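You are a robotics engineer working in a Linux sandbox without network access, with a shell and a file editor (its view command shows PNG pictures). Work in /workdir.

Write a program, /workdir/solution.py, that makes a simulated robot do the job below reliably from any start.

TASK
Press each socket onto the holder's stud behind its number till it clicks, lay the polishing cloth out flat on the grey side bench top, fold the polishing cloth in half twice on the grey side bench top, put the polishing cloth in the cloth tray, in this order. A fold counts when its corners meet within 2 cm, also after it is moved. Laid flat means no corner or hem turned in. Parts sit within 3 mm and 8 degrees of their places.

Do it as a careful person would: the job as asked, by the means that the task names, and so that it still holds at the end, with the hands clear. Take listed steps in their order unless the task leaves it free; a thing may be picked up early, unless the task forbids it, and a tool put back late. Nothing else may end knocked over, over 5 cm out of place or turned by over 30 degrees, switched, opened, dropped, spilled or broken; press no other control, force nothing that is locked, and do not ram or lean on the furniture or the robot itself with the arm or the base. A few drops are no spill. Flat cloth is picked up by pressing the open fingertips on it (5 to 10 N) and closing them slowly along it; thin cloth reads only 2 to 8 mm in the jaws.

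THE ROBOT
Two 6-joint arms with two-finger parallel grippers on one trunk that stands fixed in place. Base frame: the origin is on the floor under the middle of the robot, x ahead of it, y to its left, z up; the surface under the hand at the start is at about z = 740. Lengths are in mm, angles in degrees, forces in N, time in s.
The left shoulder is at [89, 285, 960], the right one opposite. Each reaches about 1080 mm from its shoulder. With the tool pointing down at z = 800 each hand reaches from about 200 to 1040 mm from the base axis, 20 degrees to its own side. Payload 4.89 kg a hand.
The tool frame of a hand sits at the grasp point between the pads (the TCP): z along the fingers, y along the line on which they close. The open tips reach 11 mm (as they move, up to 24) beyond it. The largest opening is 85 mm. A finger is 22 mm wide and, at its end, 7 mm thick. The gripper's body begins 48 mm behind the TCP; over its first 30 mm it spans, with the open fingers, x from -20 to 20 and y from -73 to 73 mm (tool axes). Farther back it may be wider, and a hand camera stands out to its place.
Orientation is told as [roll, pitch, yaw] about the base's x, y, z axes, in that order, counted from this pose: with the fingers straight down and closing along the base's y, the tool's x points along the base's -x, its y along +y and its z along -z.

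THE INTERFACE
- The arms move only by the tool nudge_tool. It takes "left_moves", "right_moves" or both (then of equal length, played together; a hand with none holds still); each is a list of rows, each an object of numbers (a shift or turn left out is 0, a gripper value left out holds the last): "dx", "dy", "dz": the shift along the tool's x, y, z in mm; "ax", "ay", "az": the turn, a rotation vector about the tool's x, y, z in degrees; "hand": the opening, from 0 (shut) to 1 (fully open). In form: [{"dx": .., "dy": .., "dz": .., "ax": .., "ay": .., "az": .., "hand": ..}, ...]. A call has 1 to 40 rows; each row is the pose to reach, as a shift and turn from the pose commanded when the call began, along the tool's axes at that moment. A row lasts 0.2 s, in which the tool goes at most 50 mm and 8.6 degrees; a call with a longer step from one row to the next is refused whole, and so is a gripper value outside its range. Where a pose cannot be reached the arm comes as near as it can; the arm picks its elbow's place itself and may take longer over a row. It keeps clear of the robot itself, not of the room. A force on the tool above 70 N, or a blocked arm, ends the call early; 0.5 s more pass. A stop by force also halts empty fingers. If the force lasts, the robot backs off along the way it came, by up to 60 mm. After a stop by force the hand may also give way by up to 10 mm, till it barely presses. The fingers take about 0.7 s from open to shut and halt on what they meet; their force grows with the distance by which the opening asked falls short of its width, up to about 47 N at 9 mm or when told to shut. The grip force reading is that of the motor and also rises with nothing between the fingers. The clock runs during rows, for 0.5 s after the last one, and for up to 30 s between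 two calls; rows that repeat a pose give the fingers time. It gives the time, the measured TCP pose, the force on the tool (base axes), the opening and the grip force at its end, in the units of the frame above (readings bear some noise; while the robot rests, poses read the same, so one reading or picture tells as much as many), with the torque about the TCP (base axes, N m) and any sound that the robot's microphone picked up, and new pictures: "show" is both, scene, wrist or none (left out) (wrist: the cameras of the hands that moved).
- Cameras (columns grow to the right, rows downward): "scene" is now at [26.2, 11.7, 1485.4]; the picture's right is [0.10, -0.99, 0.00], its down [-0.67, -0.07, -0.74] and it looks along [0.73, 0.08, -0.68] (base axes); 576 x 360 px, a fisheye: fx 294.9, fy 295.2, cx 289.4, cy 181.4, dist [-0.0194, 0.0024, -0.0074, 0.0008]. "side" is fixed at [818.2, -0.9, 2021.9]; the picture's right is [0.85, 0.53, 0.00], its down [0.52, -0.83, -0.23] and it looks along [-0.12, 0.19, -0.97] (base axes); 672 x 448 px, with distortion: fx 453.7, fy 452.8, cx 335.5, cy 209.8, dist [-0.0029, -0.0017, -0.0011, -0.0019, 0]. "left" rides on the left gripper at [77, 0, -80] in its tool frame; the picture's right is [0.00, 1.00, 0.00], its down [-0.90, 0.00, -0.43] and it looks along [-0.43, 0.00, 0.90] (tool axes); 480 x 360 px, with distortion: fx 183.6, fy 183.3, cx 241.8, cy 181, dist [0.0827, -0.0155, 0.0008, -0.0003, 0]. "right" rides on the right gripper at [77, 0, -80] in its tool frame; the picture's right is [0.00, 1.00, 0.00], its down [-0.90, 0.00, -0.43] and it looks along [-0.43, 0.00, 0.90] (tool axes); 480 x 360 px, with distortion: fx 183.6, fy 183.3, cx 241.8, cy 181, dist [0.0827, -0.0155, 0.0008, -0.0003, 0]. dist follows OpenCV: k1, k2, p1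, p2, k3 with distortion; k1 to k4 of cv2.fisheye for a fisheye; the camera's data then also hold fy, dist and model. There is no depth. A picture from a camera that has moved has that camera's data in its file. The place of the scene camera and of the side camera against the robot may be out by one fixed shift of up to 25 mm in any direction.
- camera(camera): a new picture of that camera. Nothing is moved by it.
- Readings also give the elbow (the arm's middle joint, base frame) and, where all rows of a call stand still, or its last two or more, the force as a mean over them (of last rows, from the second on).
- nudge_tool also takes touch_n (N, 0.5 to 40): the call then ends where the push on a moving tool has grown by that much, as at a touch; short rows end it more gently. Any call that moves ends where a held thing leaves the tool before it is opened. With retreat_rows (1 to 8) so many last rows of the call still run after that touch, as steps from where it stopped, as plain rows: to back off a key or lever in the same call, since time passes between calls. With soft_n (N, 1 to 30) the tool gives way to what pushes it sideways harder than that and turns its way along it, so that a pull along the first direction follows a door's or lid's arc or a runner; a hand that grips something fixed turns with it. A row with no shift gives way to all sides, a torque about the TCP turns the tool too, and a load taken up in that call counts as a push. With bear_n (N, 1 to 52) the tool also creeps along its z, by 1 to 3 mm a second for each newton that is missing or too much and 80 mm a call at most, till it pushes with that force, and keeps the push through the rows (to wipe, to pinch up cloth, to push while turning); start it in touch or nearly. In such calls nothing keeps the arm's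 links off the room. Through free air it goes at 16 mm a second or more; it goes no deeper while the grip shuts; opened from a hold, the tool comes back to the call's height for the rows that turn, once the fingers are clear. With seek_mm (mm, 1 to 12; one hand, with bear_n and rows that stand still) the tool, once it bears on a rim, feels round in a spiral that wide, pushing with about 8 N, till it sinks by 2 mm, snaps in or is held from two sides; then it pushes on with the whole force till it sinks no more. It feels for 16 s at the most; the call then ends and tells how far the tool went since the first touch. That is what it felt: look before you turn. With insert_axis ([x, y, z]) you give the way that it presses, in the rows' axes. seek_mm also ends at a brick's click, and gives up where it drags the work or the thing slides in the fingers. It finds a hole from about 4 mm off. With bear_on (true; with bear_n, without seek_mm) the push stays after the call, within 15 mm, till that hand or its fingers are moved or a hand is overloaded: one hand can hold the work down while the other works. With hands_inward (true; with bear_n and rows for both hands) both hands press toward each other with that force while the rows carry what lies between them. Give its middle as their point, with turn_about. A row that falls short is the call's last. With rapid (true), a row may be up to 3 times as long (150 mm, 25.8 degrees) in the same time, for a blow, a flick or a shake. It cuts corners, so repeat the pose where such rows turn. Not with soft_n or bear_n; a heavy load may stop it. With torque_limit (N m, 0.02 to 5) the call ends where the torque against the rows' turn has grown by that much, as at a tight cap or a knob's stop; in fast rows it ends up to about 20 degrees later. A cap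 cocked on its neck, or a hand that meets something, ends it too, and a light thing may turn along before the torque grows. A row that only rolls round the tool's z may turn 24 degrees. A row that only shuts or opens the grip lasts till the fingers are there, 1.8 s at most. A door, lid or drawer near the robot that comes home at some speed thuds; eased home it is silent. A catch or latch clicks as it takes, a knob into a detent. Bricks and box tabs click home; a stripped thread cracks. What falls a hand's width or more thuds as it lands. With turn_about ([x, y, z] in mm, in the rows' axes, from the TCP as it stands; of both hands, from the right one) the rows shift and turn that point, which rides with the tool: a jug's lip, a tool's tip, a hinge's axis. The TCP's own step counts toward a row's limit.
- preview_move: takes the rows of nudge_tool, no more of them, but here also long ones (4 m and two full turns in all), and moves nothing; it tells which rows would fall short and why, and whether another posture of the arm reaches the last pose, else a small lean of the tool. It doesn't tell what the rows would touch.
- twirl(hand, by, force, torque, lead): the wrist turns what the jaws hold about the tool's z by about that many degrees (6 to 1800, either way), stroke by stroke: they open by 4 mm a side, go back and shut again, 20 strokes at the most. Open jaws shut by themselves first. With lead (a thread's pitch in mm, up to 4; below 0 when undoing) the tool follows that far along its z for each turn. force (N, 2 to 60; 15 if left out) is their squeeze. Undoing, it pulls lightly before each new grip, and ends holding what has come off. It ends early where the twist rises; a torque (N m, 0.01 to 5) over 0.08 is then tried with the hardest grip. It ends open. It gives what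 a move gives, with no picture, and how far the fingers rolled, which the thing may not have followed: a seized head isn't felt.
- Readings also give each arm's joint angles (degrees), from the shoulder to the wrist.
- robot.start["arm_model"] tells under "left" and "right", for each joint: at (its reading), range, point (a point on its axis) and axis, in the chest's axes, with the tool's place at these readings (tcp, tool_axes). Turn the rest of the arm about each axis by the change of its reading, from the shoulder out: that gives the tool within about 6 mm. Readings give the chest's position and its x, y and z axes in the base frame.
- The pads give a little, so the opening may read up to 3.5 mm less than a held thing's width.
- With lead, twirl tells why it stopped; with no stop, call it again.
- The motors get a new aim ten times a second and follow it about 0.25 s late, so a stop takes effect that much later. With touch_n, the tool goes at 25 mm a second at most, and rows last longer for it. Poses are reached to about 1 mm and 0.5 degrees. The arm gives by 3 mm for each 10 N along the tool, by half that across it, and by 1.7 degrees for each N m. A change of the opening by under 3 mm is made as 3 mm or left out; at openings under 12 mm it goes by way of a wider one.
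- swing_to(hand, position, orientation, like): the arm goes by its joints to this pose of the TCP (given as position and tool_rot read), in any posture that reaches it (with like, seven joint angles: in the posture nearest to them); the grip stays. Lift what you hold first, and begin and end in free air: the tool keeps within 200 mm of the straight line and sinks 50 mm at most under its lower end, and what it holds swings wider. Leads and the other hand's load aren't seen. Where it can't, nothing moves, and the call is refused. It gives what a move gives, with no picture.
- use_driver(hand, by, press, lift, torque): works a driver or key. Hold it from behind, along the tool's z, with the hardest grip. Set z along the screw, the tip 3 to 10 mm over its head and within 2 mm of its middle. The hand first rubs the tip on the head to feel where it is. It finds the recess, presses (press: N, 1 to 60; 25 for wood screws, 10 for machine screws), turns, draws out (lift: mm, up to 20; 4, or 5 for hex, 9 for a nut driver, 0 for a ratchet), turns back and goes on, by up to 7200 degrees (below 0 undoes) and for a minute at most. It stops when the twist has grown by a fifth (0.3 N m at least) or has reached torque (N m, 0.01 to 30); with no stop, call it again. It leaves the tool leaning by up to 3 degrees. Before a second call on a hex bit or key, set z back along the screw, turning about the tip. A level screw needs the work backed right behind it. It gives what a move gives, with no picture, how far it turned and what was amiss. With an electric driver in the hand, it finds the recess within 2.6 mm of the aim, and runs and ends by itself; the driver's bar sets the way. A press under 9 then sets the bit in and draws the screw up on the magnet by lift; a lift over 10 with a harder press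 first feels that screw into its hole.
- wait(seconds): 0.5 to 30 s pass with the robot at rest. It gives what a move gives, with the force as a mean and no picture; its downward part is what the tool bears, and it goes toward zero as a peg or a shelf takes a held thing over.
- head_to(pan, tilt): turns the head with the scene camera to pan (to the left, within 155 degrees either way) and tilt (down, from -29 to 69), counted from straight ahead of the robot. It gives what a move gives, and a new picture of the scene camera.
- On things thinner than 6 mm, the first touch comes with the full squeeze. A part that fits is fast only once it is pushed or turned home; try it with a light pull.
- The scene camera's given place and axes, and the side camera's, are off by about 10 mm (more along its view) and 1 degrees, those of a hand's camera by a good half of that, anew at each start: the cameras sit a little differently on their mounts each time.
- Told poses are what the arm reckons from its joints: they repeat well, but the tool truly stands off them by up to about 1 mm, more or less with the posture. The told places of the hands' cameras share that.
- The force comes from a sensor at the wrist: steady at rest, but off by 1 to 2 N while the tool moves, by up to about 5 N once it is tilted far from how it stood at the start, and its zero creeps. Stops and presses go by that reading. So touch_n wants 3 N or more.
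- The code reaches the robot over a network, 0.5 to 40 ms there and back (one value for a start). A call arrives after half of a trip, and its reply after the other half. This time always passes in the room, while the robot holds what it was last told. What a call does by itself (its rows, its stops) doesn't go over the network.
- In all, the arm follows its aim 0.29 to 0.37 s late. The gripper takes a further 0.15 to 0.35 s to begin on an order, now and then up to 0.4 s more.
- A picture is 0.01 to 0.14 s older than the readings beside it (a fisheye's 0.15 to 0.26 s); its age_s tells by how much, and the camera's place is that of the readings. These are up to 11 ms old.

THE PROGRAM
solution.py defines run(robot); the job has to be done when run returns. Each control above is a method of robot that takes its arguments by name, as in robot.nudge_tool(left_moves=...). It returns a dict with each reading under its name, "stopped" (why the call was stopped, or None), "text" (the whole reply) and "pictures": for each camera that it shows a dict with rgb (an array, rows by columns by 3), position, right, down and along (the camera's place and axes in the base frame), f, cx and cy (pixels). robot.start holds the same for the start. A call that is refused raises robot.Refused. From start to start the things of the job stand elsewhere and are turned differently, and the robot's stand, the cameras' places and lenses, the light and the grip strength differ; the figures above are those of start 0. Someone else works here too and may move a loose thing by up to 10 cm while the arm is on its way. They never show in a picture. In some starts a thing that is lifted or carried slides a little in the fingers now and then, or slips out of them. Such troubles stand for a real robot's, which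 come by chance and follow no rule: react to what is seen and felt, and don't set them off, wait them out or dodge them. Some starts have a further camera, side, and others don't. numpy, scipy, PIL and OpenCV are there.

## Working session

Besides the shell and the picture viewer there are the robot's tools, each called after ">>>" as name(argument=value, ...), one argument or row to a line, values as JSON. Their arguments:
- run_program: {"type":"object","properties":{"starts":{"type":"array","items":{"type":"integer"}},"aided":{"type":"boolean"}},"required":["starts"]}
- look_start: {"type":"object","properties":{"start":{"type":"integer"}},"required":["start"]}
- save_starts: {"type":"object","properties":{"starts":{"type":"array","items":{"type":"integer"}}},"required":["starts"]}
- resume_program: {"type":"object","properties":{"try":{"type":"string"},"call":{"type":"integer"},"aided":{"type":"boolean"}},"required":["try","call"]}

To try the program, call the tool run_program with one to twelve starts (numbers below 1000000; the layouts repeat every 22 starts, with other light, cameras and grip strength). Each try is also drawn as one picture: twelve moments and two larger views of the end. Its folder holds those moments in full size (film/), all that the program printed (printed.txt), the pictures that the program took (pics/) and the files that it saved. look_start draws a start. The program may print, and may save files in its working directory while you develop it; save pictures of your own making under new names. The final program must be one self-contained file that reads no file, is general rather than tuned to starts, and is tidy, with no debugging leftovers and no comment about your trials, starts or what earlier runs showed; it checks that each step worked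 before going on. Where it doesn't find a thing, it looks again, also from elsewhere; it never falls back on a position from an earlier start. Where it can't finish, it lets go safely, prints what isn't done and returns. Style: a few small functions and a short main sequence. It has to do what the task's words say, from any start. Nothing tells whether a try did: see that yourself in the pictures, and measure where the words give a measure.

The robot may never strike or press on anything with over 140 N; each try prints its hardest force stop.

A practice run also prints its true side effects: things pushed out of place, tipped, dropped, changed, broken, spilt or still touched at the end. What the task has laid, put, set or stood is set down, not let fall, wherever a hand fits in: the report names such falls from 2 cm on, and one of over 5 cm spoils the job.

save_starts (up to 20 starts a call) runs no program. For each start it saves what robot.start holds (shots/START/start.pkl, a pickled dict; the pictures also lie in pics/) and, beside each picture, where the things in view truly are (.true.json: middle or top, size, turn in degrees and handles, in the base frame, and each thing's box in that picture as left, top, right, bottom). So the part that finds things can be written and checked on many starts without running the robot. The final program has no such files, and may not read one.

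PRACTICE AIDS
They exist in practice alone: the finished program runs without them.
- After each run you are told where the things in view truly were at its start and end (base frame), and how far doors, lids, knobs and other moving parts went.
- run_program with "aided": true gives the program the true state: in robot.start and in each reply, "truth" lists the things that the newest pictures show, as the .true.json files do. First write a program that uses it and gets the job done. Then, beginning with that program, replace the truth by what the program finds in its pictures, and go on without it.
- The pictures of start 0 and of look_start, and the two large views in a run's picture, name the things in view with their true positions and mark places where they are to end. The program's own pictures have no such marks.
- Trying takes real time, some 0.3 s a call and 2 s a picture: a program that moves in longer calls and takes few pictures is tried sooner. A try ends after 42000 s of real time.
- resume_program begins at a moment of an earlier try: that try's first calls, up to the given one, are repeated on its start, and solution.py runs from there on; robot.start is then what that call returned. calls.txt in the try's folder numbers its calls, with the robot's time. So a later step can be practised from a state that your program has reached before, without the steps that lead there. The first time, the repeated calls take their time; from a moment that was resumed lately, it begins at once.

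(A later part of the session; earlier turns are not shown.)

View /workdir/pics/re1.png

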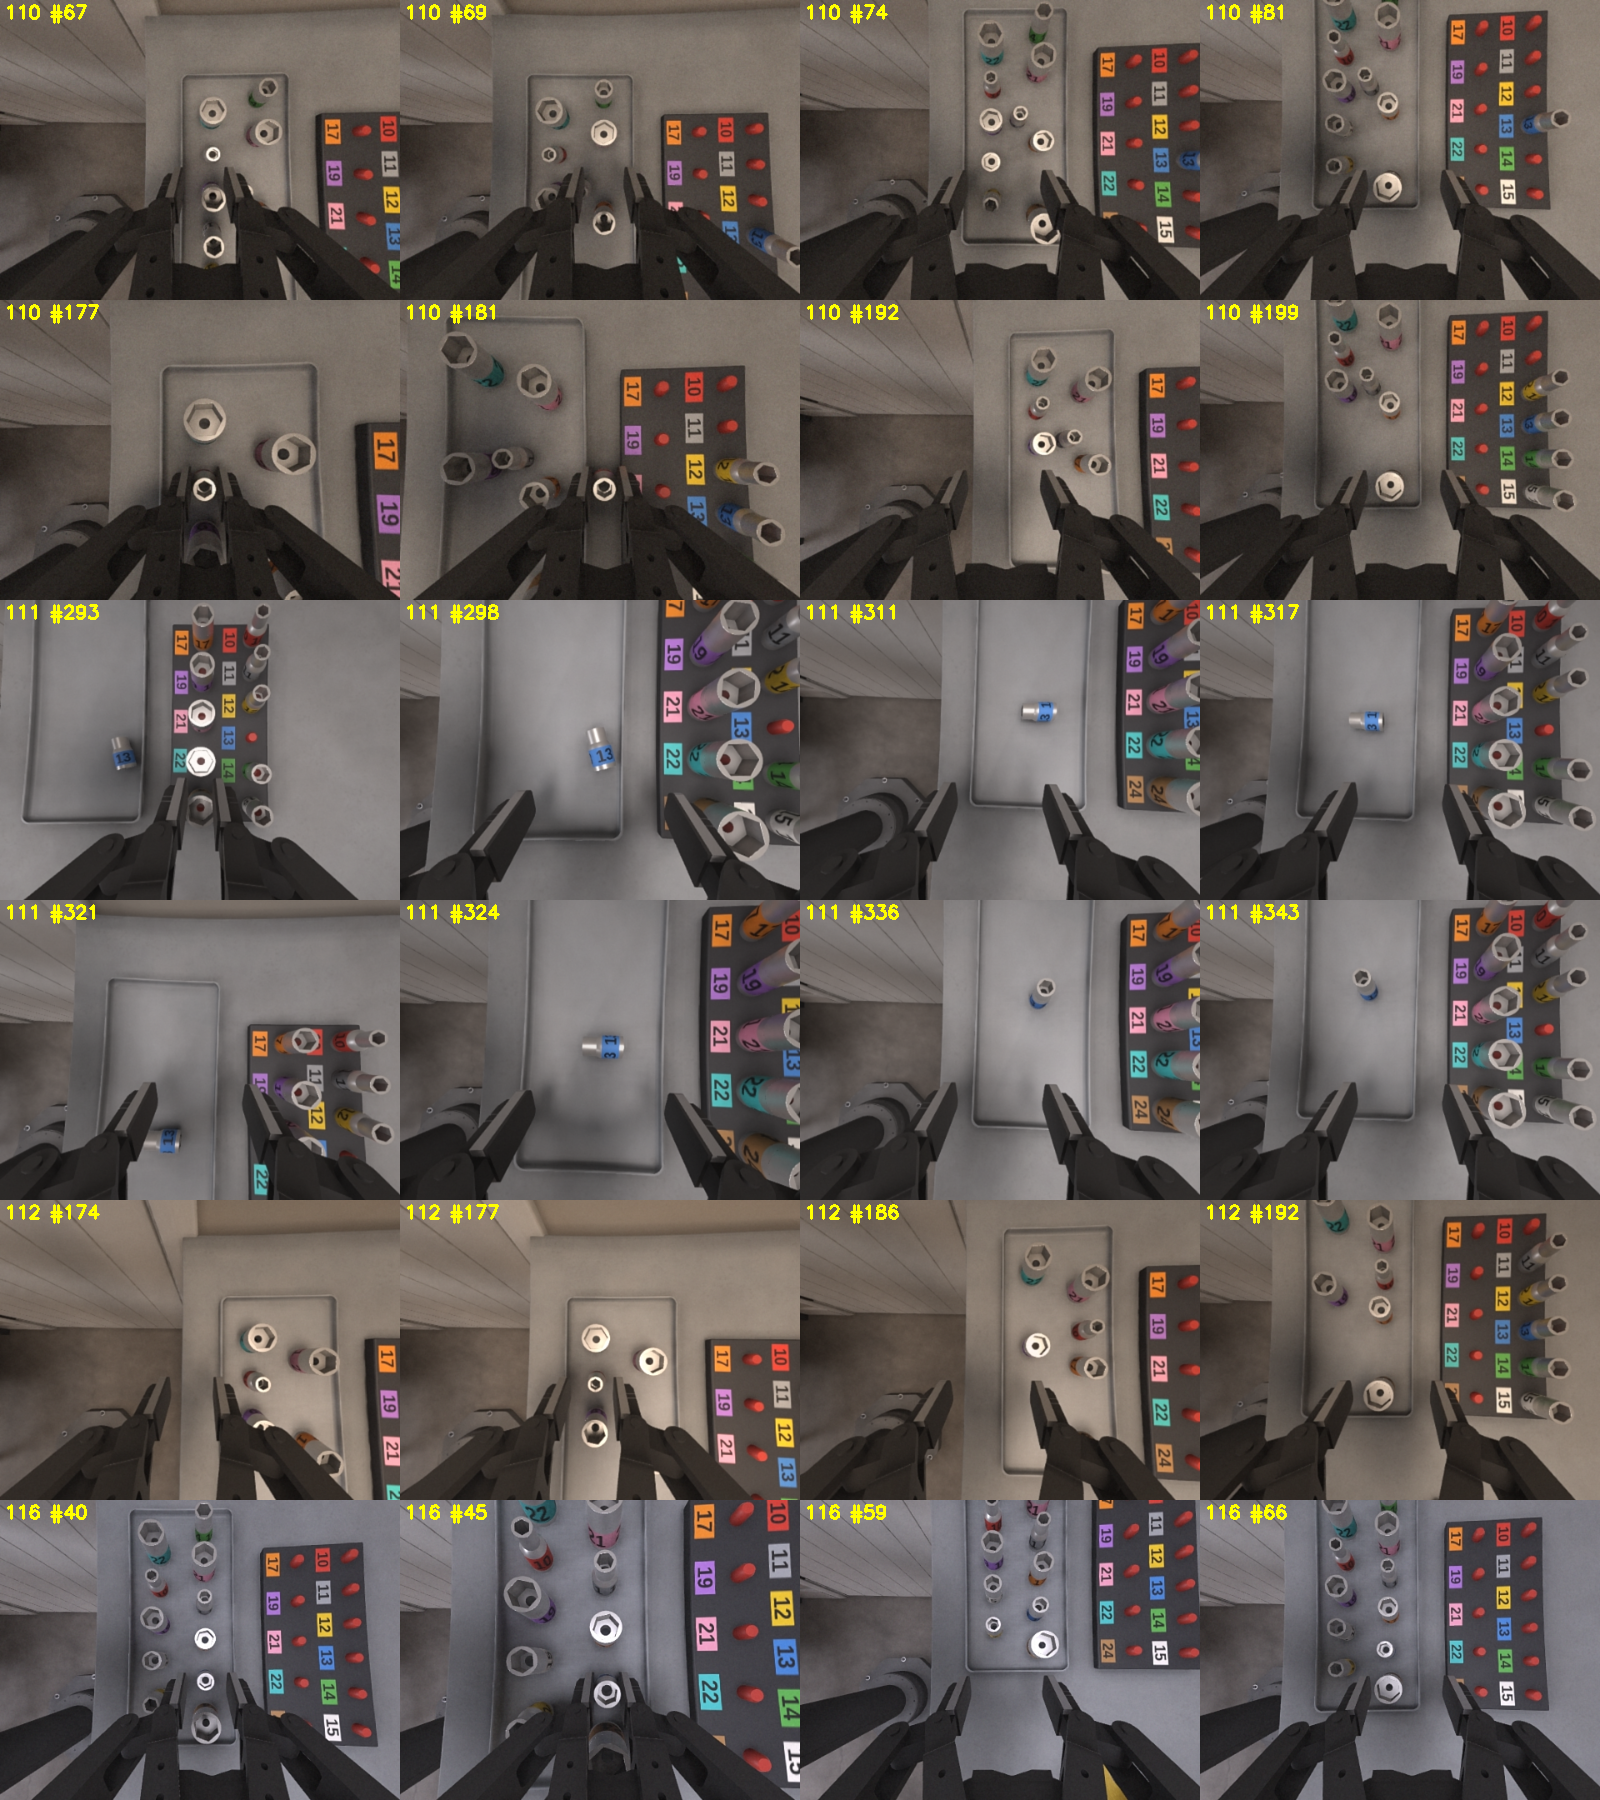

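View /workdir/pics/re2.png

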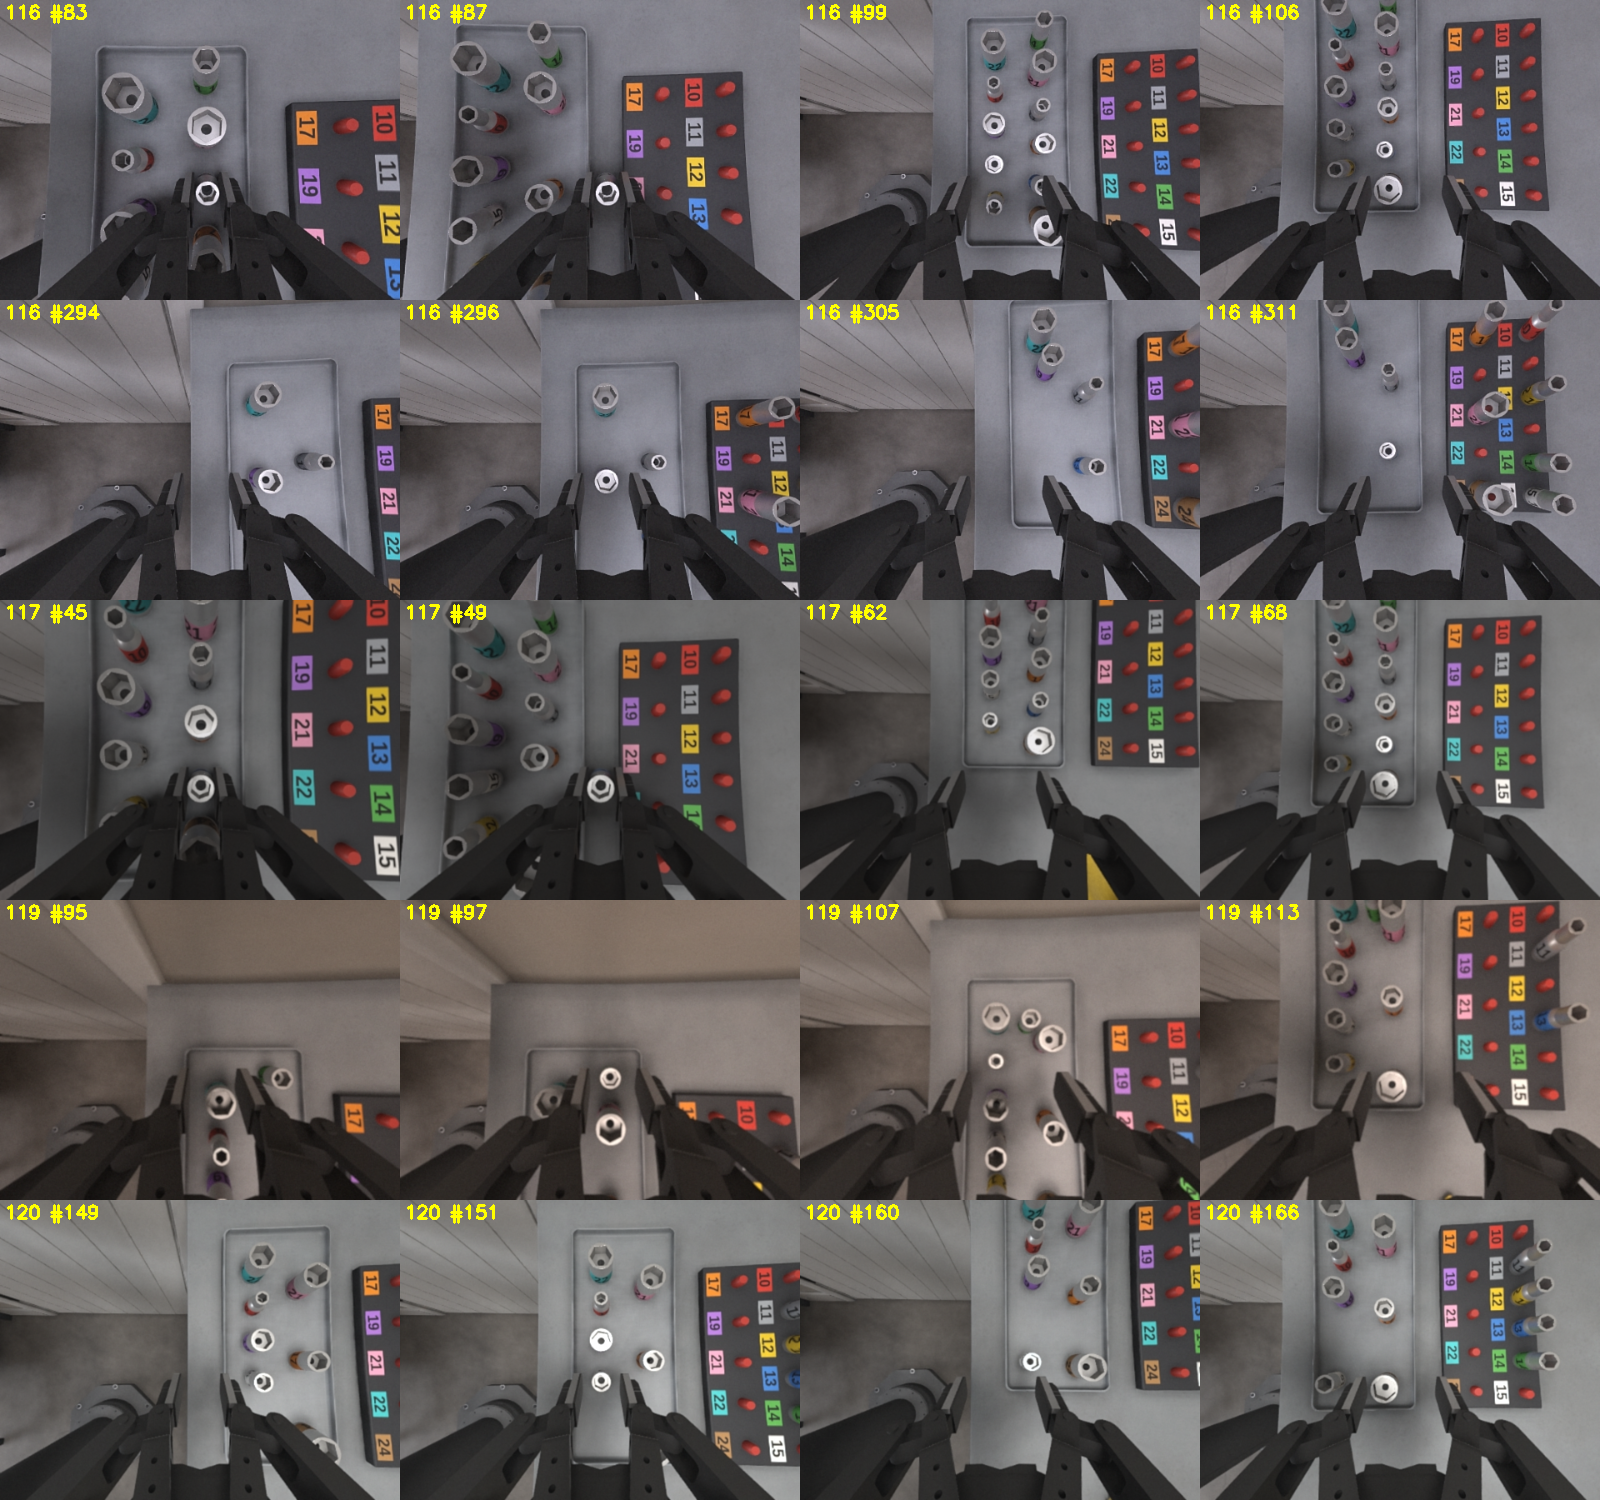

